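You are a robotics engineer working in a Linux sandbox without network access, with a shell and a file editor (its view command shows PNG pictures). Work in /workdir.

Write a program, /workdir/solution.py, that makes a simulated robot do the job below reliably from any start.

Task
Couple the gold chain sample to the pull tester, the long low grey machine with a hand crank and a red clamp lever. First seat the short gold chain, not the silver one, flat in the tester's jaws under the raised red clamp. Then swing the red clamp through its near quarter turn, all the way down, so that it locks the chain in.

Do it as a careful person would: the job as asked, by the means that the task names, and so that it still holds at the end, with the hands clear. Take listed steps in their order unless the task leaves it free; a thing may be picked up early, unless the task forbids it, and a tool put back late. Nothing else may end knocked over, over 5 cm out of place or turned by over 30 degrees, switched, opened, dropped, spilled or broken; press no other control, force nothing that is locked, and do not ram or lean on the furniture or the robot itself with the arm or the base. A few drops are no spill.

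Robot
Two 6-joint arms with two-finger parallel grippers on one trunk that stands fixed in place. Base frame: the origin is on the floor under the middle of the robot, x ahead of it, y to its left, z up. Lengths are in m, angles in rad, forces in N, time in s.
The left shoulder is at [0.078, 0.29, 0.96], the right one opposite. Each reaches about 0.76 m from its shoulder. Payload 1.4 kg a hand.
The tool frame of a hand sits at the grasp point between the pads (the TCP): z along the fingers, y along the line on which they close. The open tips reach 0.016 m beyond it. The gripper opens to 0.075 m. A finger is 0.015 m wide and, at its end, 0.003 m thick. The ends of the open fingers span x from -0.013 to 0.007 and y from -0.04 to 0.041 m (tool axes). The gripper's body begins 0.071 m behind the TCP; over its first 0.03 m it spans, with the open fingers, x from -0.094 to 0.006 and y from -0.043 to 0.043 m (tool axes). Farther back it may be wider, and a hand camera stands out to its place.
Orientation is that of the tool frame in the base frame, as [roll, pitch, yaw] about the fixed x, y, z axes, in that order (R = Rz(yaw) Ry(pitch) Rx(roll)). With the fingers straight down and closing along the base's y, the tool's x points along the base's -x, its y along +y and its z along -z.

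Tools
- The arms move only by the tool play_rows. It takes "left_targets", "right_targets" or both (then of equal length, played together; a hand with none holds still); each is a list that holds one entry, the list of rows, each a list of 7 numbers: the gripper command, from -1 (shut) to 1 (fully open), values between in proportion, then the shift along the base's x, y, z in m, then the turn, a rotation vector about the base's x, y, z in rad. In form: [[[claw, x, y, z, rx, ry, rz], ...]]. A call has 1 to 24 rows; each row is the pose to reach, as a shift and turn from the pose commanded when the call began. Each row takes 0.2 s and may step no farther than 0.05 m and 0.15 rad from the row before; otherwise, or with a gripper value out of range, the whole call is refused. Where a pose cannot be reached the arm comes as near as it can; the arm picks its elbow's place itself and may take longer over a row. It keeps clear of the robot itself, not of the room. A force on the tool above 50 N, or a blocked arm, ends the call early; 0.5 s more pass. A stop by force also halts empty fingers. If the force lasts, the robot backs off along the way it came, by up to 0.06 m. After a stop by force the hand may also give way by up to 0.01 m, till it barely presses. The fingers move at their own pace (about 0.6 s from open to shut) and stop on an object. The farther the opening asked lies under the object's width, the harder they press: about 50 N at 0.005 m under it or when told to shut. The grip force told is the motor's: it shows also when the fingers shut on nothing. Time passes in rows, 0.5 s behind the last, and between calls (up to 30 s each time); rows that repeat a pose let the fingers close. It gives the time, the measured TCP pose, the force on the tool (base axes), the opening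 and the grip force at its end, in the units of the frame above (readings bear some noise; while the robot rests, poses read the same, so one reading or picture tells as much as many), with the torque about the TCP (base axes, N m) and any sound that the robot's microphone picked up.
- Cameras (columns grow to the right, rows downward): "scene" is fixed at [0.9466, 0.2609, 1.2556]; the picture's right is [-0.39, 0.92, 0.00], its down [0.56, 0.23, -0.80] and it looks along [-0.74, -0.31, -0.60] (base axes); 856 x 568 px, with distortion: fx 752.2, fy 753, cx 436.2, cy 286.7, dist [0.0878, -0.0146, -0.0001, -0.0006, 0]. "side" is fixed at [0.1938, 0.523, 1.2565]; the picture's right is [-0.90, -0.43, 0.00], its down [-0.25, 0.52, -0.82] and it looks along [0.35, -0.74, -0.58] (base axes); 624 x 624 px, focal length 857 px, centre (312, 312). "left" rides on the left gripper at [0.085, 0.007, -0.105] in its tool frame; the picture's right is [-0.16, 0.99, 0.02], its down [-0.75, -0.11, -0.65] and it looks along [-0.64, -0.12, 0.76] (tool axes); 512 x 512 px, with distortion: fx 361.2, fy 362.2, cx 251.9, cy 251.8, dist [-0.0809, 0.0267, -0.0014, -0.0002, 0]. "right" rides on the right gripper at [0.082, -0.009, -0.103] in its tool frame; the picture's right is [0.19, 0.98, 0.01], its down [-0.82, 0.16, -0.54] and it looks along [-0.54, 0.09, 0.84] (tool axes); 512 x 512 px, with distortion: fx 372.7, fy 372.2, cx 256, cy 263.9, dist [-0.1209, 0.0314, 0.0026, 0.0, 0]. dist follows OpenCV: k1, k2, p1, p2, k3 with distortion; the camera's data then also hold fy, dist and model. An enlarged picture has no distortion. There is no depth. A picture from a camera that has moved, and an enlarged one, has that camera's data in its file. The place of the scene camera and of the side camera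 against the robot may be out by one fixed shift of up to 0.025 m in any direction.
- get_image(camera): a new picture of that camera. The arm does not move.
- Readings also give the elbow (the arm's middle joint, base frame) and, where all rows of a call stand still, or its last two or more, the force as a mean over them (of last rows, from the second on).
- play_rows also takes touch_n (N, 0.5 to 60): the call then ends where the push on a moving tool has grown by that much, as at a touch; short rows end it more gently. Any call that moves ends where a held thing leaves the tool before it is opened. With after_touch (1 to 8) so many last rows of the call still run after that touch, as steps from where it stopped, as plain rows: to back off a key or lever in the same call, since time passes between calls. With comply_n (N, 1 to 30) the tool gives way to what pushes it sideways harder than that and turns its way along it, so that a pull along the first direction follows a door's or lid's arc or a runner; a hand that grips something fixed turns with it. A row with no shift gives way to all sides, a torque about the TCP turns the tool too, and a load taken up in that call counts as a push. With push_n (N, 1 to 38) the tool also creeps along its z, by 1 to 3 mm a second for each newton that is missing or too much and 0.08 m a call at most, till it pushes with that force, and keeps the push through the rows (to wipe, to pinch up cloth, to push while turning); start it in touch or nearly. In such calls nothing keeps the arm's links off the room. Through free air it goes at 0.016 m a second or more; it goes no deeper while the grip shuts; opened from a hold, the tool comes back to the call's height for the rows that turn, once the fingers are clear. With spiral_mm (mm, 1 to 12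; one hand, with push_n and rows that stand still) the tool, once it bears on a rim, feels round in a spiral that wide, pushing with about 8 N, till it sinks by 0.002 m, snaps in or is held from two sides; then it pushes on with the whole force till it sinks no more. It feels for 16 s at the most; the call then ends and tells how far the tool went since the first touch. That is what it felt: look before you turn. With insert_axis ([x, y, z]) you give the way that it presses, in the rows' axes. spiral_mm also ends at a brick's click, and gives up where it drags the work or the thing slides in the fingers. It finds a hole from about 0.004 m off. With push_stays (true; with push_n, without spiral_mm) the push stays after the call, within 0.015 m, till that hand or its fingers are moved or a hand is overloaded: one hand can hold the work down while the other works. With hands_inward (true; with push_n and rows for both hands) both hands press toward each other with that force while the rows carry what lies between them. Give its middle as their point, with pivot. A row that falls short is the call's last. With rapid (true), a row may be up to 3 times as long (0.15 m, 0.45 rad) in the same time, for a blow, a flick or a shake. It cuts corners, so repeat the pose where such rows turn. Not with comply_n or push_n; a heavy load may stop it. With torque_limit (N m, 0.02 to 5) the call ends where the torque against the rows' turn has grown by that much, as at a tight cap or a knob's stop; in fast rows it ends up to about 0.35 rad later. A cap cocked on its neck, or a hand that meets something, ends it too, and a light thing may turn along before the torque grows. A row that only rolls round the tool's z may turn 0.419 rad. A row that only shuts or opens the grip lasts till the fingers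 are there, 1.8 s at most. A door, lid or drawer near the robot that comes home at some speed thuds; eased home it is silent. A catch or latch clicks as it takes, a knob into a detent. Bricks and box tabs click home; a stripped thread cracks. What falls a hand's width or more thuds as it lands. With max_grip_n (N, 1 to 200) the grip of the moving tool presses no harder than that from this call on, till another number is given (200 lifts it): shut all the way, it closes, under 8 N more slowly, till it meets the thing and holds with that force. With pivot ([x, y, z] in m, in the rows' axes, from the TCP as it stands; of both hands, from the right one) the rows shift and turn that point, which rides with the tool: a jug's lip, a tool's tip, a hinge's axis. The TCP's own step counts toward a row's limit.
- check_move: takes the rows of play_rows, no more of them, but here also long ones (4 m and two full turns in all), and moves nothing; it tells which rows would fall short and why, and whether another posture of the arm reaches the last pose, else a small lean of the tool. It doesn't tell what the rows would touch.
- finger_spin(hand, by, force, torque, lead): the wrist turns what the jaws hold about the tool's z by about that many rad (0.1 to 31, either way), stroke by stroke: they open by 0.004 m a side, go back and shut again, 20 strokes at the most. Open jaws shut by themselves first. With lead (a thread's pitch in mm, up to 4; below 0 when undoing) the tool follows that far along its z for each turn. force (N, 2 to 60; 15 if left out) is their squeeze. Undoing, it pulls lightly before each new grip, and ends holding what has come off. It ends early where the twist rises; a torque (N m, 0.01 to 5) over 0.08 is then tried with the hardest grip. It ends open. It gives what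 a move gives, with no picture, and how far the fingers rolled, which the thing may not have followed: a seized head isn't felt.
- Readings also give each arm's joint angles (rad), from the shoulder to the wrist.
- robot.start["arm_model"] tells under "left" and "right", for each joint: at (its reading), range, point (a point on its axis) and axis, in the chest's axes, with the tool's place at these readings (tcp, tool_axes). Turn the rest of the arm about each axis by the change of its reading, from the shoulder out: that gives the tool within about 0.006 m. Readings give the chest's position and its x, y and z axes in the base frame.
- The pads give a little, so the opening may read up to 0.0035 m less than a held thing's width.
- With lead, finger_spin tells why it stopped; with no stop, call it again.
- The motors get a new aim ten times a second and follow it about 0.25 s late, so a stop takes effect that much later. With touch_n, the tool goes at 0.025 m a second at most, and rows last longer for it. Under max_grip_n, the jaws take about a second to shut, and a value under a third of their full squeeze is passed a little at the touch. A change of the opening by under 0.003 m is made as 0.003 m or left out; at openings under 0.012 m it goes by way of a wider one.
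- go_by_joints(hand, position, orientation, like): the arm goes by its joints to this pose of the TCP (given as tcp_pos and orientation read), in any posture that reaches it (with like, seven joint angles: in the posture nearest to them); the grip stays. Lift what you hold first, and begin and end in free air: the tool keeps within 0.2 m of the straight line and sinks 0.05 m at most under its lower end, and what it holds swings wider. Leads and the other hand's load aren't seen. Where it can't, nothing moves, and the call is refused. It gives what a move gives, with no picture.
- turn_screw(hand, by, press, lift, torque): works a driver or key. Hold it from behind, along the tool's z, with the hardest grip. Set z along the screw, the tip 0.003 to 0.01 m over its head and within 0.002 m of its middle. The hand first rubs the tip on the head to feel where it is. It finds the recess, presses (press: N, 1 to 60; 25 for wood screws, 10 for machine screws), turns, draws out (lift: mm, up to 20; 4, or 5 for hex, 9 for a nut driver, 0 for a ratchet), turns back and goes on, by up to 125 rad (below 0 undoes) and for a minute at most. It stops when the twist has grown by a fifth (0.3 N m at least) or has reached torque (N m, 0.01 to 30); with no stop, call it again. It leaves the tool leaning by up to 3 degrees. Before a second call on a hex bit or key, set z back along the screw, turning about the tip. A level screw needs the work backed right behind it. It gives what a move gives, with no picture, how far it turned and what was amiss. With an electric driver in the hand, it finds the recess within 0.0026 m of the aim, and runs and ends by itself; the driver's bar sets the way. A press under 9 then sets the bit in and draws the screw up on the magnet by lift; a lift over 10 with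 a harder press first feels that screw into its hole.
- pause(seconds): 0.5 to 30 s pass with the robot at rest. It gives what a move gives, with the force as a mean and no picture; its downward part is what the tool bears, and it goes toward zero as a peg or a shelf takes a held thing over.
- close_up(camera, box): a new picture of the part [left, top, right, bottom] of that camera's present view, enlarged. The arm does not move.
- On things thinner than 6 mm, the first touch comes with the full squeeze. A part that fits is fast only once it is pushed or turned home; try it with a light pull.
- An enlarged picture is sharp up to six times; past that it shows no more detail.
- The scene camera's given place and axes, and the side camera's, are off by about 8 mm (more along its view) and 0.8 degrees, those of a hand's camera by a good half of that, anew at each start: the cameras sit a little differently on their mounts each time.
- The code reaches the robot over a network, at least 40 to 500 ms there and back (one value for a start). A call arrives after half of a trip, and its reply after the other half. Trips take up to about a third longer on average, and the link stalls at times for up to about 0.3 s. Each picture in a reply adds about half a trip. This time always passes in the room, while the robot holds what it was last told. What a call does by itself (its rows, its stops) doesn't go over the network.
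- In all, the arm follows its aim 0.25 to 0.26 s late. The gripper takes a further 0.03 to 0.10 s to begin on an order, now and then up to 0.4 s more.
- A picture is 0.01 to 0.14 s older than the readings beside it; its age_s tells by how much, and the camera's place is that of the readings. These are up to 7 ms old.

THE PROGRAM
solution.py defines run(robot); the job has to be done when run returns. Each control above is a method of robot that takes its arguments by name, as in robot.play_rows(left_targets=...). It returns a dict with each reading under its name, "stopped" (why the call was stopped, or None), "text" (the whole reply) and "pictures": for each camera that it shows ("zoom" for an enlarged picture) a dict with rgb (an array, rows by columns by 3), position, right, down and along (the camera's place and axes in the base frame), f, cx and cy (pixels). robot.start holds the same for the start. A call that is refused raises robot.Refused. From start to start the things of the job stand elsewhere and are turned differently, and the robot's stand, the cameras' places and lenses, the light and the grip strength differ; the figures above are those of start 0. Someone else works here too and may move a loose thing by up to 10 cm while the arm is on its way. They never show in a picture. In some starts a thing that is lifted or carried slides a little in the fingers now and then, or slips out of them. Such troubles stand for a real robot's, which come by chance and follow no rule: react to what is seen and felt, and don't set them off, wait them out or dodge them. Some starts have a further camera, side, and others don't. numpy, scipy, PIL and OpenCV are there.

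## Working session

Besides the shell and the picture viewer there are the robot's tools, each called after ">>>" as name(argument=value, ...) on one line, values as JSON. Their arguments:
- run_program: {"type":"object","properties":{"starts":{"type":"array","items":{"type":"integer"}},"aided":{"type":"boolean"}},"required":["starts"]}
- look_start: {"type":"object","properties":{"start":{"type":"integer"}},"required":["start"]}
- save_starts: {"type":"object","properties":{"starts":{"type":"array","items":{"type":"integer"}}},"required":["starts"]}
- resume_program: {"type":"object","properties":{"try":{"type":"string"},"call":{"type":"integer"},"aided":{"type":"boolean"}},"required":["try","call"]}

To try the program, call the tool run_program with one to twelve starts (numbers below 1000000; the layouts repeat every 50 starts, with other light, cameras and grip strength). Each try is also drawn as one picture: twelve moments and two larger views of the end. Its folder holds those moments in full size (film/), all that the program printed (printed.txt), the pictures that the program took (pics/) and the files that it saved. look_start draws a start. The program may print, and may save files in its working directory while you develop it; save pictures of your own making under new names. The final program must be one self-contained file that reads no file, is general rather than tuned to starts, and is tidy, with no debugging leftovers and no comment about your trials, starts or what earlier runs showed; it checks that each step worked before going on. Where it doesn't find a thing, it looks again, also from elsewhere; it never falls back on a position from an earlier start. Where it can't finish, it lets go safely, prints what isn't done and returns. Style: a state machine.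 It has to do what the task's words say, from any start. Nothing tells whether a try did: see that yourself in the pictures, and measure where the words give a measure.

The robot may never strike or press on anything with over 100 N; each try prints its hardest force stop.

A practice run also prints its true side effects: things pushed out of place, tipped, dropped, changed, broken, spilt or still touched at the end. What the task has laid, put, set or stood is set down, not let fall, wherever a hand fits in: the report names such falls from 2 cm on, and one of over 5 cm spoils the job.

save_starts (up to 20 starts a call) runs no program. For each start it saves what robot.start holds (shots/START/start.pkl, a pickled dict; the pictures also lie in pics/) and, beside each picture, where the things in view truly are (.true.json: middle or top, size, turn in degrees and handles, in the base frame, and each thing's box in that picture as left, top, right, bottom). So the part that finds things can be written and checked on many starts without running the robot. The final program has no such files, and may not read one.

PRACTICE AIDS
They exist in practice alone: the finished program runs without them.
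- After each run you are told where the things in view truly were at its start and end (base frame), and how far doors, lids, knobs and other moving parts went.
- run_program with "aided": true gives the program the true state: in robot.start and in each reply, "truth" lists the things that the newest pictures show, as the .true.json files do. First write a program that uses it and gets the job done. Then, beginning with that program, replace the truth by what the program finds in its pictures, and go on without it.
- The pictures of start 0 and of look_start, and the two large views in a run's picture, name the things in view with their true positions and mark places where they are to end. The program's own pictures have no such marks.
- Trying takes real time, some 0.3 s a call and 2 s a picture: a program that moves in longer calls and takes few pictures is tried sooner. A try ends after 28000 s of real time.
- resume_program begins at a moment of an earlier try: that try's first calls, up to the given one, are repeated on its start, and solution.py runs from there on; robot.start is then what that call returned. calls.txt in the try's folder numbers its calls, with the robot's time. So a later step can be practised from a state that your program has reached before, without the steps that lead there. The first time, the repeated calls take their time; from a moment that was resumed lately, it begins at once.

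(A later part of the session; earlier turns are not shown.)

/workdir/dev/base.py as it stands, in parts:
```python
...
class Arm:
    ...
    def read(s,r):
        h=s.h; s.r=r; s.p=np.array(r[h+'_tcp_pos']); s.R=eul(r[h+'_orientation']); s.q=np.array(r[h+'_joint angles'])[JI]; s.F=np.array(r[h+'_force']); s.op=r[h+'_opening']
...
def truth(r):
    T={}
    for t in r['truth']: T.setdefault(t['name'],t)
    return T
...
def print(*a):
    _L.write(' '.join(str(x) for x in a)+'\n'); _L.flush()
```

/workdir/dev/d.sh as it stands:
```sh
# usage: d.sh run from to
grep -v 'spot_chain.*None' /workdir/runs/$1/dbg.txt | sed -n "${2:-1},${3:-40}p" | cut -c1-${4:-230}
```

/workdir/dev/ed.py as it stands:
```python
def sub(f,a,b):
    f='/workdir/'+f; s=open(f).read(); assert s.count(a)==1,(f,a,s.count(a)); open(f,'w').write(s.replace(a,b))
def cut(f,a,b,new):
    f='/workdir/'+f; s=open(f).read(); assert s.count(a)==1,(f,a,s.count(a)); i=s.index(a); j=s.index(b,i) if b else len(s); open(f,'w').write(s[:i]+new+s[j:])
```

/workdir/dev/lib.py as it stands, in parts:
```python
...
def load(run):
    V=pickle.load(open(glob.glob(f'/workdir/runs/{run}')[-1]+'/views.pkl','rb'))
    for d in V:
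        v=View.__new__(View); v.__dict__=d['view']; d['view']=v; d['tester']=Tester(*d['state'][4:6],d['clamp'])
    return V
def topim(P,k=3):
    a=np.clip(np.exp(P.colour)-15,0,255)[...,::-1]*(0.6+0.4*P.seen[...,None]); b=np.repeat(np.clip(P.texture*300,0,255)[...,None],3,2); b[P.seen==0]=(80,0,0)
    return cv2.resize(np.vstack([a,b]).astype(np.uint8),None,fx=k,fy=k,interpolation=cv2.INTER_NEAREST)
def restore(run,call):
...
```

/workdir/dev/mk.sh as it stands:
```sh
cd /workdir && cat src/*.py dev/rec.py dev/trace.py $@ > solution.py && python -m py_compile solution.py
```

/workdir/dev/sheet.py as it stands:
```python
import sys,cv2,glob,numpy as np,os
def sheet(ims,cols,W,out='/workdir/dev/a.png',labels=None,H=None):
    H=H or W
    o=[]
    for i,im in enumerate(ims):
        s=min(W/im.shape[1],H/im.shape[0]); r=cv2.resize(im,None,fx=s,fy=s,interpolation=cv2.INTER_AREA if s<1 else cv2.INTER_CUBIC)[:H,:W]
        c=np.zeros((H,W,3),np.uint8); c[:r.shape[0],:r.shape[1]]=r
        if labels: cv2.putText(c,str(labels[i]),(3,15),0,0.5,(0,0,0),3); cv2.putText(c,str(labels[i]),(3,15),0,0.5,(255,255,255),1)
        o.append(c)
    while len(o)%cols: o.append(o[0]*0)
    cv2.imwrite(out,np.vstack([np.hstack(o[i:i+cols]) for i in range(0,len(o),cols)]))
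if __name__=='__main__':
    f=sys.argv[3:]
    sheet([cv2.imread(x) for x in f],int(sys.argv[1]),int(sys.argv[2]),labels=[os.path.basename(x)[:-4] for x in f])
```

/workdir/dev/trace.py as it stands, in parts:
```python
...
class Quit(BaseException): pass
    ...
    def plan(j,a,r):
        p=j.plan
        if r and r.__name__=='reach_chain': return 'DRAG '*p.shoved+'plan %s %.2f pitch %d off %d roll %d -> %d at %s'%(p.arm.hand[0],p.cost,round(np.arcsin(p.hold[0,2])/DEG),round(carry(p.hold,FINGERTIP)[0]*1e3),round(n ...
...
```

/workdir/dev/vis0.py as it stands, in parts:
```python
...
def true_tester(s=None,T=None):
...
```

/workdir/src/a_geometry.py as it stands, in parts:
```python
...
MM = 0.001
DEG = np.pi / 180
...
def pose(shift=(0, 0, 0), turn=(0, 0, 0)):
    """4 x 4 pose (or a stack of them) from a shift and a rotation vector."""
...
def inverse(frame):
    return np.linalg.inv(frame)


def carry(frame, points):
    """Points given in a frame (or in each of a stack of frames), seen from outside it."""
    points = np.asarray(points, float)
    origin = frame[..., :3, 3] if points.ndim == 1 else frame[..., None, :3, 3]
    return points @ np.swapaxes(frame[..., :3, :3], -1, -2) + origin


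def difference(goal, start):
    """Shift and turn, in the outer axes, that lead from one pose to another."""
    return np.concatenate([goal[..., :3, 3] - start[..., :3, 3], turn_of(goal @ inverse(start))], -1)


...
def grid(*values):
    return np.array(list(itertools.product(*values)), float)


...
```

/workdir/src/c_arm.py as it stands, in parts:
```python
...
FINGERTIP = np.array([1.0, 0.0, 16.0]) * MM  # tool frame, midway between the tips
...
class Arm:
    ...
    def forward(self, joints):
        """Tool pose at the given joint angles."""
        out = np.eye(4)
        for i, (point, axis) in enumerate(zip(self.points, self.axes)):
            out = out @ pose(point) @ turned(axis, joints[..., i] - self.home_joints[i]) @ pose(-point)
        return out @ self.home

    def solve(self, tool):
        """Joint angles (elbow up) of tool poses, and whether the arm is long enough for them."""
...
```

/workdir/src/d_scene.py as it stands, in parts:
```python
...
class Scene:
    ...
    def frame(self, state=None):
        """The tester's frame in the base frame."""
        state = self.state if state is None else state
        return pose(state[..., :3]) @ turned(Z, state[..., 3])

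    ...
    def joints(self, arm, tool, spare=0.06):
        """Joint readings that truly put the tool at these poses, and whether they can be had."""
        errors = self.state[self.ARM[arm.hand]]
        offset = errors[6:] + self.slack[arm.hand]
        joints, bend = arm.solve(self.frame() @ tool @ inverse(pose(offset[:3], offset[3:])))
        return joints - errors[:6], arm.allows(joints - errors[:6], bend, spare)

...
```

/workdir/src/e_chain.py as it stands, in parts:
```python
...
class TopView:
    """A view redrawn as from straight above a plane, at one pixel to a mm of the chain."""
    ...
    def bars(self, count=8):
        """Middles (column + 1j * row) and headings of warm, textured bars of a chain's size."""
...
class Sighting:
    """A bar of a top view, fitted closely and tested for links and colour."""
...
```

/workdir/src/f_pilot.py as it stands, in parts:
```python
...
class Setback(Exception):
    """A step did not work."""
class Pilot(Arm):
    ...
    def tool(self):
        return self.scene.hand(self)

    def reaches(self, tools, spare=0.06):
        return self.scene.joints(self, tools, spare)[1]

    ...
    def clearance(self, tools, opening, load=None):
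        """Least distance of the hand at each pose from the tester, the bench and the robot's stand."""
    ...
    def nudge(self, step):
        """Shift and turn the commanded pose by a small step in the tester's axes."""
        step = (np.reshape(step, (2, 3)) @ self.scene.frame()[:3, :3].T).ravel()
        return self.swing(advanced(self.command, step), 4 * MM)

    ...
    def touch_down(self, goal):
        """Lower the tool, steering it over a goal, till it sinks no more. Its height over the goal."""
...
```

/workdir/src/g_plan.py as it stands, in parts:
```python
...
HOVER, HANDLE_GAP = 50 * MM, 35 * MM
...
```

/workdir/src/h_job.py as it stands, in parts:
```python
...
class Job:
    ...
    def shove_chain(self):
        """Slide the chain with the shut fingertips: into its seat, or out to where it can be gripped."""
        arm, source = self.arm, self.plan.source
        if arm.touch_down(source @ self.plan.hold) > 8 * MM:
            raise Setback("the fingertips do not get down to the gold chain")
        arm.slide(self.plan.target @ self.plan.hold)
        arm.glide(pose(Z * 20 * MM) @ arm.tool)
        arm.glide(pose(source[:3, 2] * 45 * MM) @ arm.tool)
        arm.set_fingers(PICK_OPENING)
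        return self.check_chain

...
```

>>> resume_program(try="029_start63", call=37, aided=true)

```text
start 63: the program ran to its end; ended at 174 s after 80 calls; force stops 0; side effects: none; picture: runs/030_start63/film.png
truly, at the start (base frame, m): chain test length middle [0.381, 0.022, 0.729], turned 174.0 degrees; pull tester jaws top [0.587, 0.029, 0.774], turned -85.0 degrees; pull tester clamp middle [0.619, 0.032, 0.849], turned to 80.0 degrees (shut 0.0, open 80.0); chain test length middle [0.429, 0.322, 0.729], turned -85.0 degrees; pull tester power switch middle [0.592, 0.12, 0.825], turned to -0.0 degrees (shut 0.0, open 24.0); pull tester crank middle [0.611, -0.194, 0.783], turned to 0.0 degrees (shut 0.0, open 360.0); green pass tub middle [0.522, -0.412, 0.75], turned -91.0 degrees
truly, at the end (base frame, m): chain test length middle [0.585, 0.031, 0.777], turned -86.0 degrees; pull tester jaws top [0.587, 0.029, 0.774], turned -85.0 degrees; pull tester clamp middle [0.567, 0.028, 0.793], turned to 0.1 degrees (shut 0.0, open 80.0); chain test length middle [0.429, 0.322, 0.729], turned -85.0 degrees
truly, parts that move: pull tester clamp turns from 0 (shut) to 80 (open) degrees: 80 at the start, 0.1 to 80 on the way, 0.1 at the end; pull tester power switch turns from 0 (shut) to 24 (open) degrees: -0 at the start, -0 to -0 on the way, -0 at the end; pull tester crank turns from 0 (shut) to 360 (open) degrees: 0 at the start, 0 to 0 on the way, 0 at the end
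Done: the gold chain lies in the jaws and the red clamp is down on it.
```

```bash
cd /workdir && sh dev/d.sh 030_start63 1 22 190; cd dev; cat > t23.py <<'EOF'
from lib import *
ims=[];lab=[]
V=load('017_start24')
for i in (2,3):
    d=V[i]; v=d['view']; T=d['tester']
    top=TopView(v,T,pose([-.19,.235,T.bench+0.003]),0.06)
    S=[Sighting(top,m,h) for m,h in top.bars()]
    print([(round(float(s.merit),2),round(float(s.shown),2),getattr(s,'is_chain',None),getattr(s,'is_gold',None),(s.pose[:2,3]*1e3).round()) for s in S[:2]])
    ims+= [topim(top,3),v.rgb[...,::-1]]
sheet(ims,4,360)
EOF
python t23.py
```

```text
find_tester t57 c1 l tip[-126.8   13.2   58. ] op74.6 chain(-98.4 -1.6 -44.7 41) TRUE (-100.9 -3.1 -41.1 43) h14
   spot_chain v0 lock1 (-98.5 -1.7 -44.7 40)
   spot_chain v1 lock1 (-98.4 -1.5 -44.7 41)
find_chain t60 c5 l tip[-133.1   10.    56.8] op74.6 chain(-98.4 -1.5 -44.7 41) TRUE (-100.9 -3.1 -41.1 43) h14
   judge_chain plan l 0.53 pitch 15 off 0 roll 0 -> 20 at (0.0 0.0 5.0 90)
   spot_chain v2 lock1 (-105.9 -9.5 -44.7 41)
   spot_chain v3 lock1 (-103.7 -4.7 -44.7 42)
reach_chain t66 c9 l tip[-101.3   -9.9  -16.8] op32.3 chain(-103.7 -4.7 -44.7 42) TRUE (-100.9 -3.1 -41.1 43) h14
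   touch_down [-1.   0.3  0.7  0.   0.   0. ] F[-11.1   7.    4.4] strain 10.4 TRUE (-100.9 -3.1 -41.1 43) h14
   touch_down [ 0.2 -0.7  1.2  0.1  0.2  0.3] F[ 1.  -2.2  2.6] strain 14.9 TRUE (-100.9 -3.1 -41.1 43) h14
pick_chain t77 c16 l tip[-102.7   -6.   -45.6] op5.0 chain(-103.7 -4.7 -44.7 42) TRUE (-100.0 -5.2 -41.1 43) h14
topple_chain t83 c19 l tip[-132.1    9.2   -7.8] op21.1 chain(-103.7 -4.7 -44.7 42) TRUE (-97.2 -7.5 -45.1 44) h6
   spot_chain v4 lock1 (-96.5 -7.5 -44.7 44)
   spot_chain v5 lock1 (-96.8 -7.1 -44.7 44)
find_chain t90 c24 l tip[-131.4    4.6   57.5] op74.9 chain(-96.8 -7.1 -44.7 44) TRUE (-97.2 -7.5 -45.1 44) h6
   judge_chain plan l 0.54 pitch 20 off 0 roll 0 -> 20 at (0.0 0.0 5.0 90)
   spot_chain v6 lock1 (-96.5 -6.0 -44.7 44)
   spot_chain v7 lock1 (-96.8 -6.0 -44.7 44)
reach_chain t96 c28 l tip[-92.6  -7.4 -17. ] op32.0 chain(-96.8 -6.0 -44.7 44) TRUE (-97.2 -7.5 -45.1 44) h6
   touch_down [-0.3  0.1  0.8 -0.  -0.   0.1] F[-2.   3.6  3.6] strain 11.4 TRUE (-97.2 -7.5 -45.1 44) h6
   touch_down [ 0.8 -1.   0.9  0.  -0.4  0.1] F[-0.9  1.1  4.3] strain 15.6 TRUE (-97.2 -7.5 -45.1 44) h6
   gauge_load v8 lock1 slid 1.8 (-99.2 -1.6 -15.2 44) TRUE (-100.9 -4.1 -15.1 45) h6
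[(0.75, 1.0, np.True_, np.True_, array([-190.,  236.]))]
[(0.77, 1.0, np.True_, np.True_, array([-190.,  236.]))]
```

View /workdir/dev/a.png

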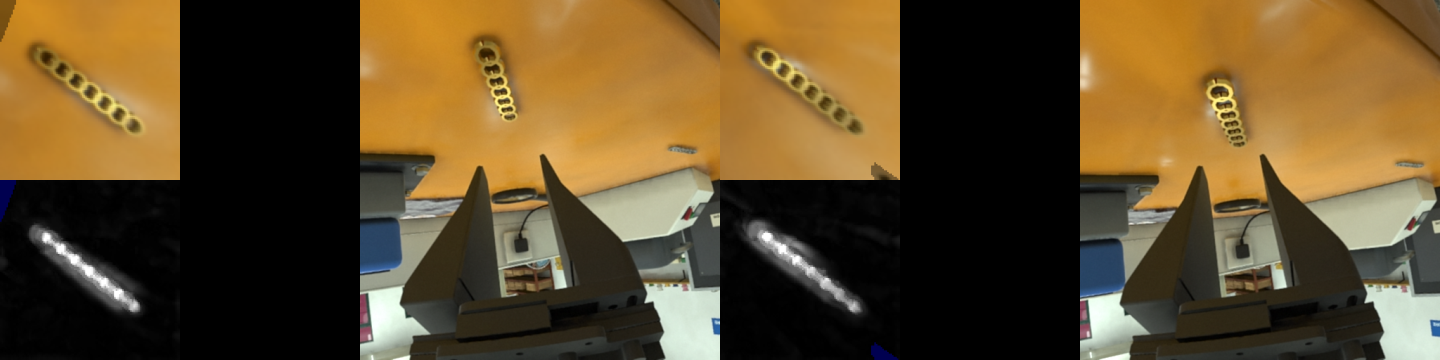

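```bash
cd /workdir && grep -A32 "DRAG" runs/029_start52/dbg.txt | grep -E "DRAG|touch|slide|check_chain|reach_chain" | cut -c1-200 | head -16; for r in 025_start25 025_start23 025_start121 025_start76; do echo $r; grep -A8 "DRAG" runs/$r/dbg.txt | grep -E "DRAG|touch|slide" | cut -c1-200 | head -9; done
```

```text
   judge_chain DRAG plan r 1.01 pitch 5 off 0 roll -15 -> -15 at (0.0 9.4 10.7 102)
reach_chain t87 c49 r tip[-28.3   7.9  35. ] op0.0 chain(-21.4 -0.8 3.1 102) TRUE (-21.2 -2.0 3.0 102) h6
   touch_down [ 1.3  0.5  1.3  0.1 -0.4 -0.2] F[-3.7 -3.4  1.4] strain 9.8 TRUE (-20.1 -1.0 3.0 102) h6
   slide [-0.3  0.   1.7  0.  -0.1  0. ] F[3.9 3.3 0.9] strain [ 1.5  3.4 10.1] TRUE (-0.1 -1.1 3.0 103) h6
check_chain t101 c61 r tip[-11.    3.7  64.9] op32.0 chain(-1.0 0.1 3.0 102) TRUE (-0.1 -1.1 3.0 103) h6
   judge_chain DRAG plan r 0.26 pitch 0 off 0 roll 15 -> 15 at (-11.2 25.5 10.7 102)
reach_chain t114 c65 r tip[-26.6  23.4  36.3] op0.0 chain(-0.5 -1.9 3.0 103) TRUE (-0.1 -1.1 3.0 103) h6
   touch_down [ 0.1 -0.  -6.3  0.1 -0.  -0. ] F[5.3 1.6 4.9] strain 12.9 TRUE (-0.1 -1.1 3.0 103) h6
   slide [-0.3  0.2 -6.  -0.  -0.  -0.1] F[-4.5 -2.2  0.6] strain [3.7 2.  7.1] TRUE (13.1 1.3 3.0 89) h6
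check_chain t140 c87 r tip[-24.6  17.4  48.9] op32.0 chain(13.0 0.4 3.0 89) TRUE (13.1 1.3 3.0 89) h6
   judge_chain DRAG plan l 0.94 pitch 15 off 0 roll 40 -> 40 at (11.5 1.1 12.6 89)
reach_chain t152 c91 l tip[15.2  1.1 31.3] op0.0 chain(12.6 1.6 3.0 88) TRUE (13.1 1.3 3.0 89) h6
   touch_down [ 1.1 -1.2  0.9  0.  -0.1 -0.1] F[-3.4  2.   2.6] strain 9.7 TRUE (13.1 1.3 3.0 89) h6
   slide [-0.  -0.4 -6.6  0.  -0.1  0.2] F[ 9.2 -5.6 -0.5] strain [5.7 0.6 1.8] TRUE (0.0 0.9 3.0 89) h6
check_chain t168 c103 l tip[-16.5   5.3  40.3] op32.0 chain(-3.1 2.5 3.0 90) TRUE (-1.9 3.0 3.0 90) h6
025_start25
   judge_chain DRAG plan r 0.35 pitch 0 off 0 roll 20 -> 20 at (-11.3 25.7 11.2 101)
   touch_down [ 1.6  0.6 -9.8  0.3 -0.4 -0.2] F[5.2 1.6 4.1] strain 11.7 TRUE (-2.4 -4.4 3.6 101) h7
   slide [ 0.6  0.3 -9.7  0.3 -0.3 -0.1] F[-0.8 -0.9  4.8] strain [-1.7 -3.6 11.9] TRUE (1.6 -4.0 3.6 97) h7
025_start23
   judge_chain DRAG plan l 0.35 pitch 25 off 0 roll 5 -> 5 at (-11.4 11.9 9.3 96)
   touch_down [-0.2 -0.4 -5.  -0.1  0.1  0. ] F[ 4.8 -2.   2.8] strain 10.2 TRUE (-6.7 -6.1 2.3 96) h5
   slide [ 1.8  0.9 -5.6 -0.2 -0.6  0.4] F[-12.9   7.    1.5] strain [ 2.5 -0.1 10. ] TRUE (3.4 -6.3 2.3 88) h5
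   judge_chain DRAG plan l 1.24 pitch 10 off 0 roll 25 -> 25 at (0.0 13.6 11.2 87)
   touch_down [ 1.8 -0.7 -1.2 -0.1 -0.3 -0.4] F[-11.4   6.3   2. ] strain 11.8 TRUE (3.5 -5.3 2.3 88) h5
   slide [-1.   0.3 -0.8 -0.   0.5 -0.1] F[ 2.8 -2.1  2.1] strain [ 3.7 -3.5 12. ] TRUE (-2.7 2.5 2.3 88) h5
025_start121
   judge_chain DRAG plan l 0.32 pitch -5 off 0 roll -10 -> -10 at (-84.4 140.4 -34.8 92)
   touch_down [-0.5 -0.8  1.5  0.   0.7 -0.4] F[-1.7  0.9  6.6] strain 12.7 TRUE (-65.9 138.2 -40.7 93) h5
   slide [-0.1  0.1  0.4 -0.1 -0.6  0. ] F[ 1.9 -0.7  2.9] strain [3.  0.8 4.2] TRUE (-85.0 136.9 -40.7 94) h5
   judge_chain DRAG plan r 0.70 pitch 0 off 0 roll -35 -> -35 at (11.4 -9.7 11.3 96)
   touch_down [-0.7 -0.6 -8.2 -0.3  0.3  0.1] F[-8.  -5.7  4.5] strain 9.7 TRUE (9.0 2.3 2.3 96) h5
   slide [ 1.6  1.7 -8.1  0.2 -0.6 -0.1] F[-3.6 -2.6  2.9] strain [1.7 1.9 7.8] TRUE (-0.2 -2.4 2.3 94) h5
025_start76
   judge_chain DRAG plan l 0.39 pitch 0 off 0 roll -5 -> -5 at (-93.1 192.1 -42.2 98)
   judge_chain DRAG plan l 0.50 pitch 0 off 0 roll -15 -> -15 at (-92.7 191.7 -41.2 98)
   touch_down [ 3.2 -0.9  0.5 -0.1 -0.6  0.1] F[-0.1  0.1  3.6] strain 12.9 TRUE (-122.9 265.9 -49.5 97) h6
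   slide [-1.2 -0.7 -6.7 -0.   0.2 -0.2] F[-1.9  1.1 -1.3] strain [-1.2  1.3  1.4] TRUE (-122.9 265.9 -49.5 97) h6
   judge_chain DRAG plan r 0.49 pitch 5 off 0 roll -25 -> -25 at (-11.5 -2.4 12.2 88)
   touch_down [ -0.2  -0.2 -10.2  -0.4  -0.    0. ] F[4.7 3.  4.7] strain 10.9 TRUE (-12.7 -3.7 2.5 87) h7
   slide [ -0.6  -1.6 -10.   -0.3  -0.1  -0.3] F[2.8 3.8 3.4] strain [-1.1 -3.1  9. ] TRUE (7.4 -4.2 2.5 89) h7
   judge_chain DRAG plan r 0.81 pitch 10 off 0 roll -35 -> -35 at (11.5 0.3 12.9 90)
   touch_down [  1.1   1.5 -10.6   0.1  -0.2  -0.1] F[-2.7 -0.8  1.6] strain 13.1 TRUE (7.4 -4.2 2.5 89) h7
```

```bash
cd /workdir/dev && cat > t24.py <<'EOF'
from replay import *
run,a,b=sys.argv[1],int(sys.argv[2]),int(sys.argv[3])
job,L=restore(run,a); A=job.arm; t=true_tester(truth(L[0][2])); TF=pose(t[:3],[0,0,t[3]])
for i in range(a,b):
    n,k,r=L[i]
    if n!='play_rows': continue
    A.read(r); c=truth(r).get('chain test length'); cc=inverse(TF)@pose(c['centre'],[0,0,c['yaw']*DEG])
    print(i,carry(A.tool,FINGERTIP)*1e3,'cmd-pose',(r['cmd'][:3,3]-A.pose[:3,3])*1e3,'F',A.force,'chain',cc[:2,3]*1e3,round(np.arctan2(cc[1,0],cc[0,0])/DEG%180))
EOF
python t24.py 029_start52 65 84
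```

```text
65 [-22.86  21.94  20.31] cmd-pose [ 0.82 -2.23 -8.1 ] F [-3.5 -1.   0.5] chain [-0.09 -1.07] 103
66 [-21.83  21.39  12.02] cmd-pose [ 0.78 -1.65 -7.37] F [2.5 1.4 0.6] chain [-0.09 -1.07] 103
67 [-20.8   21.44   8.44] cmd-pose [-0.06 -1.26 -7.77] F [-1.   0.1  0.4] chain [-0.09 -1.07] 103
68 [-19.35  22.47   7.27] cmd-pose [ -2.05  -1.94 -10.57] F [0.3 0.7 1.3] chain [-0.09 -1.07] 103
69 [-21.2   21.52   2.04] cmd-pose [-2.14 -1.32 -9.36] F [6.4 3.2 2.7] chain [-0.09 -1.07] 103
70 [-21.45  22.05   1.57] cmd-pose [ -2.16  -1.42 -12.86] F [5.3 1.6 4.9] chain [-0.09 -1.07] 103
71 [-21.35  22.49   1.49] cmd-pose [  3.48   1.41 -12.86] F [-11.4  -6.4   2.3] chain [-0.09 -1.07] 103
72 [-21.27  22.83   1.37] cmd-pose [  9.04   3.95 -12.85] F [-10.   -6.3   4.2] chain [-0.09 -1.07] 103
73 [-20.54  21.91   1.29] cmd-pose [ 14.13   7.41 -12.75] F [-12.6  -5.6   4.5] chain [-0.09 -1.07] 103
74 [-20.76  22.92   1.2 ] cmd-pose [ 20.27   9.8  -10.65] F [-13.2  -7.3   4.7] chain [-0.09 -1.07] 103
75 [ 0.4  30.58  2.69] cmd-pose [ 6.65  3.46 -9.74] F [-8.8 -4.5  1.8] chain [13.05  1.26] 89
76 [ 0.74 29.35  2.16] cmd-pose [ 0.41  0.33 -9.24] F [-0.3 -0.4  2.5] chain [13.05  1.26] 89
77 [-0.14 28.86  2.29] cmd-pose [-4.7  -2.47 -9.44] F [-1.   0.6  2.6] chain [13.05  1.26] 89
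78 [-3.09 27.66  1.92] cmd-pose [-7.92 -3.99 -9.13] F [-1.3 -1.2  1.3] chain [13.05  1.26] 89
79 [-4.14 27.59  1.68] cmd-pose [-12.81  -5.85  -8.93] F [-7.9 -4.4  0.4] chain [13.05  1.26] 89
80 [-5.52 28.39  1.75] cmd-pose [-16.4   -8.32  -8.92] F [ 2.6  1.1 -0.1] chain [13.05  1.26] 89
81 [-11.71  25.49   1.72] cmd-pose [-14.5   -7.55  -7.02] F [ 0.7 -0.5  1.3] chain [13.05  1.26] 89
82 [-10.81  25.88   1.82] cmd-pose [-3.68 -2.05 -7.12] F [-4.5 -2.2  0.6] chain [13.05  1.26] 89
83 [-14.24  24.71  13.52] cmd-pose [3.13 1.2  8.21] F [-2.7 -2.3 -1.6] chain [13.05  1.26] 89
```

```bash
cd /workdir && python - <<'EOF'
import sys; sys.path.insert(0,'/workdir/dev')
from ed import *
f='src/h_job.py'
sub(f,'''        if arm.touch_down(source @ self.plan.hold) > 8 * MM:
            raise Setback("the fingertips do not get down to the gold chain")
''','''        height = arm.touch_down(source @ self.plan.hold)
        if height > 8 * MM:
            raise Setback("the fingertips do not get down to the gold chain")
        if height < -3 * MM:  # beside the chain, where bearing on the ground would only make them stick
            arm.nudge(difference(arm.pose, arm.command) * [0, 0, 1, 0, 0, 0])
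''')
EOF
cat dev/e8.py; sh dev/mk.sh dev/e8.py
```

```text
_lay=Job.lay_chain
def lay_chain(self):
    if self.in_seat(self.plan.target) and not getattr(self,'spoilt',0):
        self.spoilt=1; g=np.random.default_rng(int(abs(self.scene.state[0])*1e6))
        d=g.choice([-1,1],3)*g.uniform([7,3,0],[15,6,12]); dbg('   judge_chain SPOIL',d)
        self.plan=self.plan._replace(target=pose([d[0]*MM,d[1]*MM,0],d[2]*DEG*Z)@self.plan.target)
    return _lay(self)
Job.lay_chain=lay_chain
```

>>> run_program(starts=[75,73,71,126,102], aided=true)

```text
start 75: the program ran to its end; ended at 163 s after 108 calls; force stops 0; side effects: none; picture: runs/031_start75/film.png
truly, at the start (base frame, m): chain test length middle [0.45, 0.09, 0.779], turned 122.0 degrees; pull tester jaws top [0.63, -0.086, 0.825], turned -96.0 degrees; pull tester clamp middle [0.661, -0.089, 0.901], turned to 80.0 degrees (shut 0.0, open 80.0); pull tester crank middle [0.611, -0.307, 0.836], turned to 0.0 degrees (shut 0.0, open 360.0); chain test length middle [0.591, 0.362, 0.779], turned -96.0 degrees; green pass tub middle [0.503, -0.594, 0.804], turned -116.0 degrees; pull tester power switch middle [0.652, 0.001, 0.878], turned to -0.0 degrees (shut 0.0, open 24.0)
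truly, at the end (base frame, m): chain test length middle [0.627, -0.085, 0.829], turned 85.0 degrees; pull tester jaws top [0.63, -0.086, 0.825], turned -96.0 degrees; pull tester clamp middle [0.61, -0.084, 0.846], turned to 0.2 degrees (shut 0.0, open 80.0); pull tester crank middle [0.611, -0.307, 0.836], turned to 0.0 degrees (shut 0.0, open 360.0); green pass tub middle [0.503, -0.594, 0.804], turned -116.0 degrees
truly, parts that move: pull tester clamp turns from 0 (shut) to 80 (open) degrees: 80 at the start, 0.2 to 80 on the way, 0.2 at the end; pull tester crank turns from 0 (shut) to 360 (open) degrees: 0 at the start, 0 to 0 on the way, 0 at the end; pull tester power switch turns from 0 (shut) to 24 (open) degrees: -0 at the start, -0 to -0 on the way, -0 at the end
Setback in lay_chain: the gold chain does not get down to its place.
Done: the gold chain lies in the jaws and the red clamp is down on it.

start 73: the program ran to its end; ended at 221 s after 150 calls; force stops 0; side effects: none; picture: runs/031_start73/film.png
truly, at the start (base frame, m): chain test length middle [0.525, 0.26, 0.719], turned -103.0 degrees; pull tester jaws top [0.584, 0.022, 0.764], turned -84.0 degrees; pull tester clamp middle [0.612, 0.025, 0.831], turned to 80.0 degrees (shut 0.0, open 80.0); nickel tester power switch middle [0.478, 0.638, 0.804], turned to -0.0 degrees (shut 0.0, open 24.0); nickel tester test button middle [0.477, 0.684, 0.807], slid to -0.0 (shut 0.0, open 0.004); pull tester crank middle [0.609, -0.174, 0.775], turned to 0.0 degrees (shut 0.0, open 360.0); chain test length middle [0.498, 0.377, 0.719], turned -84.0 degrees; pull tester power switch middle [0.587, 0.101, 0.813], turned to -0.0 degrees (shut 0.0, open 24.0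); green pass tub middle [0.525, -0.39, 0.741], turned -72.0 degrees
truly, at the end (base frame, m): chain test length middle [0.58, 0.015, 0.766], turned 92.0 degrees; pull tester jaws top [0.584, 0.022, 0.764], turned -84.0 degrees; pull tester clamp middle [0.566, 0.02, 0.782], turned to 0.2 degrees (shut 0.0, open 80.0); nickel tester power switch middle [0.478, 0.638, 0.804], turned to -0.0 degrees (shut 0.0, open 24.0)
truly, parts that move: pull tester clamp turns from 0 (shut) to 80 (open) degrees: 80 at the start, 0.2 to 80 on the way, 0.2 at the end; nickel tester power switch turns from 0 (shut) to 24 (open) degrees: -0 at the start, -0 to -0 on the way, -0 at the end; nickel tester test button slides from 0 (shut) to 4 (open) mm: -0 at the start, -0 to -0 on the way, -0 at the end; pull tester crank turns from 0 (shut) to 360 (open) degrees: 0 at the start, 0 to 0 on the way, 0 at the end; pull tester power switch turns from 0 (shut) to 24 (open) degrees: -0 at the start, -0 to -0 on the way, -0 at the end
Done: the gold chain lies in the jaws and the red clamp is down on it.

start 71: the program ran to its end; ended at 179 s after 135 calls; force stops 0; side effects: none; picture: runs/031_start71/film.png
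truly, at the start (base frame, m): chain test length middle [0.501, 0.126, 0.64], turned 95.0 degrees; pull tester jaws top [0.572, -0.01, 0.681], turned -88.0 degrees; pull tester clamp middle [0.602, -0.009, 0.75], turned to 80.0 degrees (shut 0.0, open 80.0); pull tester power switch middle [0.581, 0.074, 0.727], turned to -0.0 degrees (shut 0.0, open 24.0); pull tester crank middle [0.583, -0.217, 0.689], turned to 0.0 degrees (shut 0.0, open 360.0); chain test length middle [0.421, 0.453, 0.64], turned -88.0 degrees; green pass tub middle [0.508, -0.409, 0.658], turned -37.0 degrees
truly, at the end (base frame, m): chain test length middle [0.564, -0.007, 0.683], turned 84.0 degrees; pull tester jaws top [0.572, -0.01, 0.681], turned -88.0 degrees; pull tester clamp middle [0.553, -0.01, 0.698], turned to 0.2 degrees (shut 0.0, open 80.0)
truly, parts that move: pull tester clamp turns from 0 (shut) to 80 (open) degrees: 80 at the start, 0.1 to 80 on the way, 0.2 at the end; pull tester power switch turns from 0 (shut) to 24 (open) degrees: -0 at the start, -0 to -0 on the way, -0 at the end; pull tester crank turns from 0 (shut) to 360 (open) degrees: 0 at the start, 0 to 0 on the way, 0 at the end
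Done: the gold chain lies in the jaws and the red clamp is down on it.

start 126: the program ran to its end; ended at 208 s after 115 calls; force stops 0; side effects: none; picture: runs/031_start126/film.png
truly, at the start (base frame, m): chain test length middle [0.557, 0.13, 0.771], turned -86.0 degrees; pull tester jaws top [0.617, -0.064, 0.82], turned -94.0 degrees; pull tester clamp middle [0.648, -0.067, 0.896], turned to 80.0 degrees (shut 0.0, open 80.0); pull tester crank middle [0.604, -0.284, 0.833], turned to 0.0 degrees (shut 0.0, open 360.0); chain test length middle [0.52, 0.492, 0.771], turned -94.0 degrees; green pass tub middle [0.512, -0.574, 0.794], turned -62.0 degrees; magnifying glass middle [0.706, 0.452, 0.777], turned -104.0 degrees; pull tester power switch middle [0.636, 0.022, 0.876], turned to -0.0 degrees (shut 0.0, open 24.0)
truly, at the end (base frame, m): chain test length middle [0.616, -0.067, 0.823], turned -91.0 degrees; pull tester jaws top [0.617, -0.064, 0.82], turned -94.0 degrees; pull tester clamp middle [0.597, -0.063, 0.841], turned to 0.2 degrees (shut 0.0, open 80.0); chain test length middle [0.52, 0.492, 0.771], turned -94.0 degrees; pull tester crank middle [0.604, -0.284, 0.833], turned to 0.0 degrees (shut 0.0, open 360.0); green pass tub middle [0.512, -0.574, 0.794], turned -62.0 degrees
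truly, parts that move: pull tester clamp turns from 0 (shut) to 80 (open) degrees: 80 at the start, 0.2 to 80 on the way, 0.2 at the end; pull tester crank turns from 0 (shut) to 360 (open) degrees: 0 at the start, 0 to 0 on the way, 0 at the end; pull tester power switch turns from 0 (shut) to 24 (open) degrees: -0 at the start, -0 to -0 on the way, -0 at the end
Setback in reach_chain: the left hand has no free way.
Done: the gold chain lies in the jaws and the red clamp is down on it.

start 102: the program ran to its end; ended at 120 s after 80 calls; force stops 0; side effects: none; picture: runs/031_start102/film.png
truly, at the start (base frame, m): chain test length middle [0.458, 0.207, 0.748], turned 68.0 degrees; pull tester jaws top [0.573, -0.036, 0.794], turned -87.0 degrees; pull tester clamp middle [0.605, -0.034, 0.868], turned to 80.0 degrees (shut 0.0, open 80.0); chain test length middle [0.413, 0.586, 0.748], turned -87.0 degrees; pull tester crank middle [0.589, -0.254, 0.805], turned to 0.0 degrees (shut 0.0, open 360.0); nickel tester power switch middle [0.483, 0.721, 0.841], turned to -0.0 degrees (shut 0.0, open 24.0); pull tester power switch middle [0.581, 0.052, 0.846], turned to -0.0 degrees (shut 0.0, open 24.0)
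truly, at the end (base frame, m): chain test length middle [0.571, -0.031, 0.797], turned -84.0 degrees; pull tester jaws top [0.573, -0.036, 0.794], turned -87.0 degrees; pull tester clamp middle [0.553, -0.037, 0.814], turned to 0.2 degrees (shut 0.0, open 80.0); chain test length middle [0.413, 0.586, 0.748], turned -87.0 degrees
truly, parts that move: pull tester clamp turns from 0 (shut) to 80 (open) degrees: 80 at the start, 0.2 to 80 on the way, 0.2 at the end; pull tester crank turns from 0 (shut) to 360 (open) degrees: 0 at the start, 0 to 0 on the way, 0 at the end; nickel tester power switch turns from 0 (shut) to 24 (open) degrees: -0 at the start, -0 to -0 on the way, -0 at the end; pull tester power switch turns from 0 (shut) to 24 (open) degrees: -0 at the start, -0 to -0 on the way, -0 at the end
Done: the gold chain lies in the jaws and the red clamp is down on it.
```

```bash
cd /workdir && for r in 031_start71 031_start73; do echo $r; grep -A200 "SPOIL" runs/$r/dbg.txt | grep -E "SPOIL|DRAG|touch|slide|^check_c" | sed -E 's/tip\[[^]]*\] //; s/F\[[^]]*\] //; s/judge_chain //' | cut -c1-150 | head -34; done
```

```text
031_start71
   SPOIL [-9.9  4.8 -8.5]
   touch_down [ 1.  -0.9  1.  -0.1  0.2  0.1] strain 11.8 TRUE (-12.0 4.1 5.3 82) h10
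   slide [ 1.  -0.9  1.  -0.1  0.2  0.1] strain [ 1.  -4.4 11.8] TRUE (-12.0 4.1 5.3 82) h10
check_chain t74 c55 l op21.6 chain(-9.3 2.6 2.7 82) TRUE (-9.0 2.9 2.3 82) h5
   DRAG plan l 0.27 pitch 0 off 0 roll -10 -> -10 at (-11.4 -11.5 9.2 82)
   touch_down [ 2.7 -2.  -6.3 -0.3 -0.2 -0. ] strain 11.5 TRUE (-9.0 2.9 2.3 82) h5
   slide [-0.1  1.3 -0.5  0.   0.2  0.3] strain [2.4 0.7 5.6] TRUE (-9.0 2.9 2.3 82) h5
check_chain t99 c73 l op32.1 chain(-9.1 3.8 2.7 81) TRUE (-9.0 2.9 2.3 82) h5
   DRAG plan l 0.27 pitch 0 off 0 roll -10 -> -10 at (-11.4 -12.2 9.2 81)
   touch_down [ 0.5  0.5 -7.3  0.1  0.3 -0.1] strain 9.4 TRUE (-9.0 2.9 2.3 82) h5
   slide [-0.4 -0.9 -1.6  0.1 -0.  -0.1] strain [2.7 0.6 5.8] TRUE (-8.0 2.9 2.3 82) h5
check_chain t117 c90 l op32.1 chain(-7.9 3.9 2.7 82) TRUE (-8.0 2.9 2.3 82) h5
   DRAG plan l 0.27 pitch 0 off 0 roll -10 -> -10 at (-11.4 -13.6 9.2 82)
   touch_down [ 1.3 -1.2 -7.5 -0.3 -0.3  0. ] strain 9.1 TRUE (-8.0 2.9 2.3 82) h5
   slide [-0.2  1.2 -2.1  0.   0.  -0.1] strain [3.3 1.4 5.3] TRUE (-8.0 2.9 2.3 82) h5
check_chain t135 c107 l op32.1 chain(-7.9 3.6 2.7 82) TRUE (-8.0 2.9 2.3 82) h5
check_clamp t141 c110 l op75.1 chain(-8.3 3.3 2.7 82) TRUE (-8.0 2.9 2.3 82) h5
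check_clamp t174 c135 r op75.1 chain(-8.3 3.3 2.7 82) TRUE (-8.0 2.9 2.3 82) h5
031_start73
   SPOIL [-10.6  -4.7  -6.7]
   touch_down [ 1.4 -0.9  3.2 -0.2 -0.1  0.1] strain 11.8 TRUE (-13.8 -6.7 5.3 84) h10
   slide [ 0.6 -2.8  3.1 -0.3 -0.5 -0.3] strain [ 1.5 -3.8 11.4] TRUE (-13.8 -6.7 5.3 84) h10
check_chain t67 c41 l op21.1 chain(-10.9 -8.8 2.9 82) TRUE (-10.8 -7.0 2.3 82) h5
   DRAG plan r 0.38 pitch 20 off 0 roll -10 -> -10 at (-11.4 -11.6 9.8 82)
   touch_down [ 0.4  0.4 -5.9  0.1 -0.1 -0.1] strain 11.7 TRUE (-10.8 -7.0 2.3 82) h5
   slide [-0.4  0.4  1.   0.  -0.2 -0.1] strain [0.9 3.  6.9] TRUE (-7.8 -7.3 2.3 84) h5
check_chain t104 c64 r op32.0 chain(-7.8 -5.6 2.9 83) TRUE (-7.8 -7.3 2.3 84) h5
   DRAG plan r 0.42 pitch 15 off 0 roll -15 -> -15 at (-11.4 -15.2 10.3 83)
   touch_down [ 0.7 -0.  -6.2  0.  -0.3  0.2] strain 10.6 TRUE (-7.8 -7.3 2.3 84) h5
   slide [-0.5  0.1 -0.8 -0.1 -0.2 -0.2] strain [0.6 1.  5.4] TRUE (-7.8 -7.3 2.3 84) h5
check_chain t124 c81 r op32.0 chain(-7.5 -5.9 2.9 83) TRUE (-7.8 -7.3 2.3 84) h5
   DRAG plan r 0.42 pitch 15 off 0 roll -15 -> -15 at (-11.4 -15.1 10.3 83)
   touch_down [ 0.2 -0.4 -5.9 -0.1  0.1  0.1] strain 10.8 TRUE (-7.8 -7.3 2.3 84) h5
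   slide [ 0.1 -0.8 -0.5 -0.1  0.3 -0. ] strain [0.5 1.5 5.5] TRUE (-7.8 -7.3 2.3 84) h5
check_chain t146 c98 r op32.0 chain(-7.5 -5.9 2.9 83) TRUE (-7.8 -7.3 2.3 84) h5
   DRAG plan r 0.42 pitch 15 off 0 roll -15 -> -15 at (-11.4 -15.1 10.3 83)
   touch_down [ 0.7  0.3 -6.7  0.1 -0.4  0.3] strain 9.9 TRUE (-7.8 -7.3 2.3 84) h5
   slide [-0.1  1.2 -0.6  0.   0.1 -0.1] strain [-0.1  2.7  6. ] TRUE (-5.8 -7.6 2.3 85) h5
check_chain t167 c115 r op32.0 chain(-5.7 -6.1 2.9 84) TRUE (-5.8 -7.6 2.3 85) h5
   DRAG plan r 0.42 pitch 15 off 0 roll -15 -> -15 at (-11.4 -16.0 10.3 84)
   touch_down [ 0.7  0.6 -6.6  0.1  0.1 -0.1] strain 10.2 TRUE (-5.8 -7.6 2.3 85) h5
   slide [ 0.4  0.6 -0.5  0.1 -0.1  0.1] strain [2.  1.6 6.1] TRUE (-4.7 -6.7 2.3 86) h5
check_chain t187 c131 r op32.0 chain(-4.6 -5.5 2.9 85) TRUE (-4.7 -6.7 2.3 86) h5
check_clamp t194 c134 r op74.9 chain(-4.4 -6.2 2.9 86) TRUE (-4.7 -6.7 2.3 86) h5
check_clamp t216 c150 r op74.9 chain(-4.4 -6.2 2.9 86) TRUE (-4.7 -6.7 2.3 86) h6
```

```bash
cd /workdir && python - <<'EOF'
import sys; sys.path.insert(0,'/workdir/dev')
from ed import *
f='src/h_job.py'
sub(f,'''        height = arm.touch_down(source @ self.plan.hold)
        if height > 8 * MM:
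            raise Setback("the fingertips do not get down to the gold chain")
        if height < -3 * MM:  # beside the chain, where bearing on the ground would only make them stick
            arm.nudge(difference(arm.pose, arm.command) * [0, 0, 1, 0, 0, 0])
''','''        if arm.touch_down(source @ self.plan.hold) > 8 * MM:
            raise Setback("the fingertips do not get down to the gold chain")
''')
EOF
for r in 031_start126 031_start75; do echo $r; grep -E "SPOIL|DRAG|plan|touch|slide|^check_c|XX" runs/$r/dbg.txt | sed -E 's/tip\[[^]]*\] //; s/F\[[^]]*\] //; s/judge_chain //' | cut -c1-170 | head -24; done
```

```text
031_start126
check_clamp t12 c6 l op75.1 chainNone TRUE (-74.1 189.3 -49.5 98) h6
   DRAG plan l 0.42 pitch 0 off 0 roll -5 -> -5 at (-91.9 191.6 -42.4 99)
XX reach_chain Setback('the left hand has no free way') t19 c10 l op75.1 chain(-73.3 189.8 -49.4 99) TRUE (-74.1 189.3 -49.5 98) h6
check_clamp t23 c12 l op75.1 chain(-73.3 189.8 -49.4 99) TRUE (-74.1 189.3 -49.5 98) h6
   DRAG plan l 0.50 pitch 0 off 0 roll -15 -> -15 at (-92.0 192.0 -41.3 99)
   touch_down [ 2.3 -0.6  1.2 -0.3 -0.7 -0.2] strain 12.9 TRUE (-74.1 189.3 -49.5 98) h6
   slide [-0.3  0.7 -5.2  0.4  0.1 -0. ] strain [2.2 0.8 0.5] TRUE (-99.9 186.4 -49.5 103) h6
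check_chain t64 c36 l op32.1 chain(-102.9 187.8 -49.5 103) TRUE (-101.9 186.3 -49.5 103) h6
   plan l 1.09 pitch 20 off 0 roll 0 -> 35 at (0.0 0.0 6.4 90)
   touch_down [-1.5  0.3 -0.1  0.2  0.5  0. ] strain 11.3 TRUE (-101.9 186.3 -49.5 103) h6
   touch_down [-0.2  0.2 -0.6  0.  -0.1  0.1] strain 14.8 TRUE (-101.9 186.3 -49.5 103) h6
   SPOIL [13.5  4.1  5.3]
   touch_down [ 1.3 -1.4  1.1 -0.3 -0.5 -0.1] strain 12.6 TRUE (6.8 3.8 7.5 95) h14
   slide [ 1.5 -1.8  0.7 -0.4 -0.9 -0.1] strain [ 1.5 -3.  12.2] TRUE (7.8 3.9 7.5 95) h14
check_chain t114 c64 l op21.3 chain(12.6 4.3 3.2 96) TRUE (13.8 4.3 2.5 95) h7
   DRAG plan r 0.95 pitch 10 off 0 roll -40 -> -40 at (11.4 -5.7 13.2 96)
   touch_down [ -0.7  -0.3 -10.8  -0.4  -0.2  -0.2] strain 13.4 TRUE (13.8 4.3 2.5 95) h7
   slide [ 0.7 -1.2 -8.5 -0.  -0.1 -0.2] strain [ 2.3 -0.7  2.4] TRUE (0.3 -2.7 2.5 94) h7
check_chain t164 c93 r op32.1 chain(-0.4 -1.7 3.2 93) TRUE (-0.7 -2.8 2.5 93) h7
check_clamp t171 c96 r op74.5 chain(-0.4 -1.8 3.2 94) TRUE (-0.7 -2.8 2.5 93) h7
check_clamp t203 c115 r op74.8 chain(-0.4 -1.8 3.2 94) TRUE (-0.7 -2.8 2.5 93) h7
031_start75
check_clamp t11 c5 l op75.0 chainNone TRUE (-196.5 157.0 -46.4 128) h6
   plan r 1.15 pitch 15 off 0 roll -10 -> -25 at (0.0 0.0 5.6 90)
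   touch_down [-1.1 -0.3  1.4 -0.3  0.2 -0.5] strain 11.7 TRUE (-196.5 157.0 -46.4 128) h6
   touch_down [ 1.3  2.3  0.5  0.4 -0.3 -0.3] strain 15.1 TRUE (-195.6 158.1 -46.4 129) h6
   SPOIL [10.   5.5  5.6]
   touch_down [ 6.3  4.  12.3  1.  -1.6  0.3] strain 41.5 TRUE (12.0 12.1 16.6 104) h33
XX lay_chain Setback('the gold chain does not get down to its place') t56 c36 r op12.3 chain(10.7 9.2 18.1 96) TRUE (12.0 12.1 16.6 104) h33
   touch_down [ 2.5  5.7  4.4  1.1 -0.9  0.1] strain 22.2 TRUE (-197.0 162.0 -44.4 128) h11
check_clamp t78 c49 r op74.8 chain(-200.8 167.7 -41.4 128) TRUE (-197.0 162.0 -46.4 128) h6
   plan r 1.17 pitch 15 off 0 roll -5 -> -20 at (0.0 0.0 5.1 90)
   touch_down [-1.3  0.7  2.6  0.2  0.  -0.1] strain 12.5 TRUE (-197.0 162.0 -46.4 128) h6
   touch_down [-1.7 -0.3  2.  -0.2  0.2 -0.1] strain 15.8 TRUE (-197.0 162.0 -46.4 128) h6
   touch_down [ 2.6  2.5  3.2  0.4 -0.7  0.1] strain 11.6 TRUE (-2.0 1.6 5.6 91) h10
   slide [ 0.2  0.5  2.9  0.1 -0.1 -0. ] strain [ 3.9  3.  10.9] TRUE (-4.9 0.3 5.6 91) h10
check_chain t127 c83 r op21.3 chain(-2.5 1.7 3.1 91) TRUE (-2.9 0.5 3.6 91) h7
check_clamp t133 c86 r op74.5 chain(-2.8 0.4 3.1 91) TRUE (-2.9 0.5 3.6 91) h7
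check_clamp t159 c108 r op75.0 chain(-2.8 0.4 3.1 91) TRUE (-2.9 0.5 3.6 91) h7
```

```bash
cd /workdir/dev && cat > t25.py <<'EOF'
from lib import *
job,L=restore('031_start126',9); A=job.arm; p=job.plan
goal=p.source@pose(Z*HOVER)@p.hold
print('opening',A.opening,'caution',A.caution,'goal',goal[:3,3]*1e3,goal[:3,:3]); print('now',A.tool[:3,3]*1e3)
print('joints',A.scene.joints(A,A.tool)[0],A.scene.joints(A,goal), A.limits)
for op in (A.opening,0.032,0): print(op,A.clearance(np.array([A.tool,goal]),op)*1e3)
ends=np.array([A.tool,goal]); share=np.linspace(0,1,41)[:,None]
first,last=A.solve(A.scene.frame()@ends)[0]
swung=inverse(A.scene.frame())@A.forward(first+share*(last-first))
bow=swung[:,:3,3]-(ends[0,:3,3]*(1-share)+ends[1,:3,3]*share); ramp=np.minimum(1,4*np.minimum(share,1-share))
at=np.minimum(A.clearance(ends,A.opening),.02)-.002; needed=np.interp(share[:,0],(0,.3,.7,1),(at[0],.018,.018,at[1]))
for lift,back,st in grid((0,.03,.1),(0,.04),(1,)):
    path=pose(ramp*(lift*Z-back*X)-st*bow)@swung
    print(lift,back,A.reaches(path[3:],0.).all(),((A.clearance(path,A.opening)-needed)*1e3).round()[::4])
EOF
python t25.py
```

```text
opening 0.0751 caution 0.0 goal [-62.97 192.42  20.4 ] [[ 0.16 -0.98  0.09]
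 [-0.99 -0.15  0.01]
 [-0.   -0.09 -1.  ]]
now [-100.55  183.34   77.23]
joints [0.35 0.82 1.01 0.98 1.57 0.06] (array([0.24, 1.05, 0.8 , 1.2 , 1.58, 1.92]), np.True_) [[-2.58 -1.54  0.03 -1.54  0.03 -2.06]
 [ 3.02  2.06  3.05  1.54  3.11  2.06]]
0.0751 [55.12  4.93]
0.032 [51.12  3.02]
0 [53.02 15.02]
0.0 0.0 True [ 37.  31.  19.   8.  -3. -13. -22. -23. -19. -13.   2.]
0.0 0.04 True [37. 45. 46. 41. 30. 20. 13. 11.  8. -6.  2.]
0.03 0.0 True [ 37.  39.  36.  32.  23.  15.   8.   1.  -4. -12.   2.]
0.03 0.04 True [37. 51. 59. 58. 47. 37. 28. 20. 13. -5.  2.]
0.1 0.0 False [37. 60. 87. 99. 92. 84. 77. 71. 50. 10.  2.]
0.1 0.04 True [ 37.  70. 101. 112. 103.  94.  86.  78.  55.  11.   2.]
```

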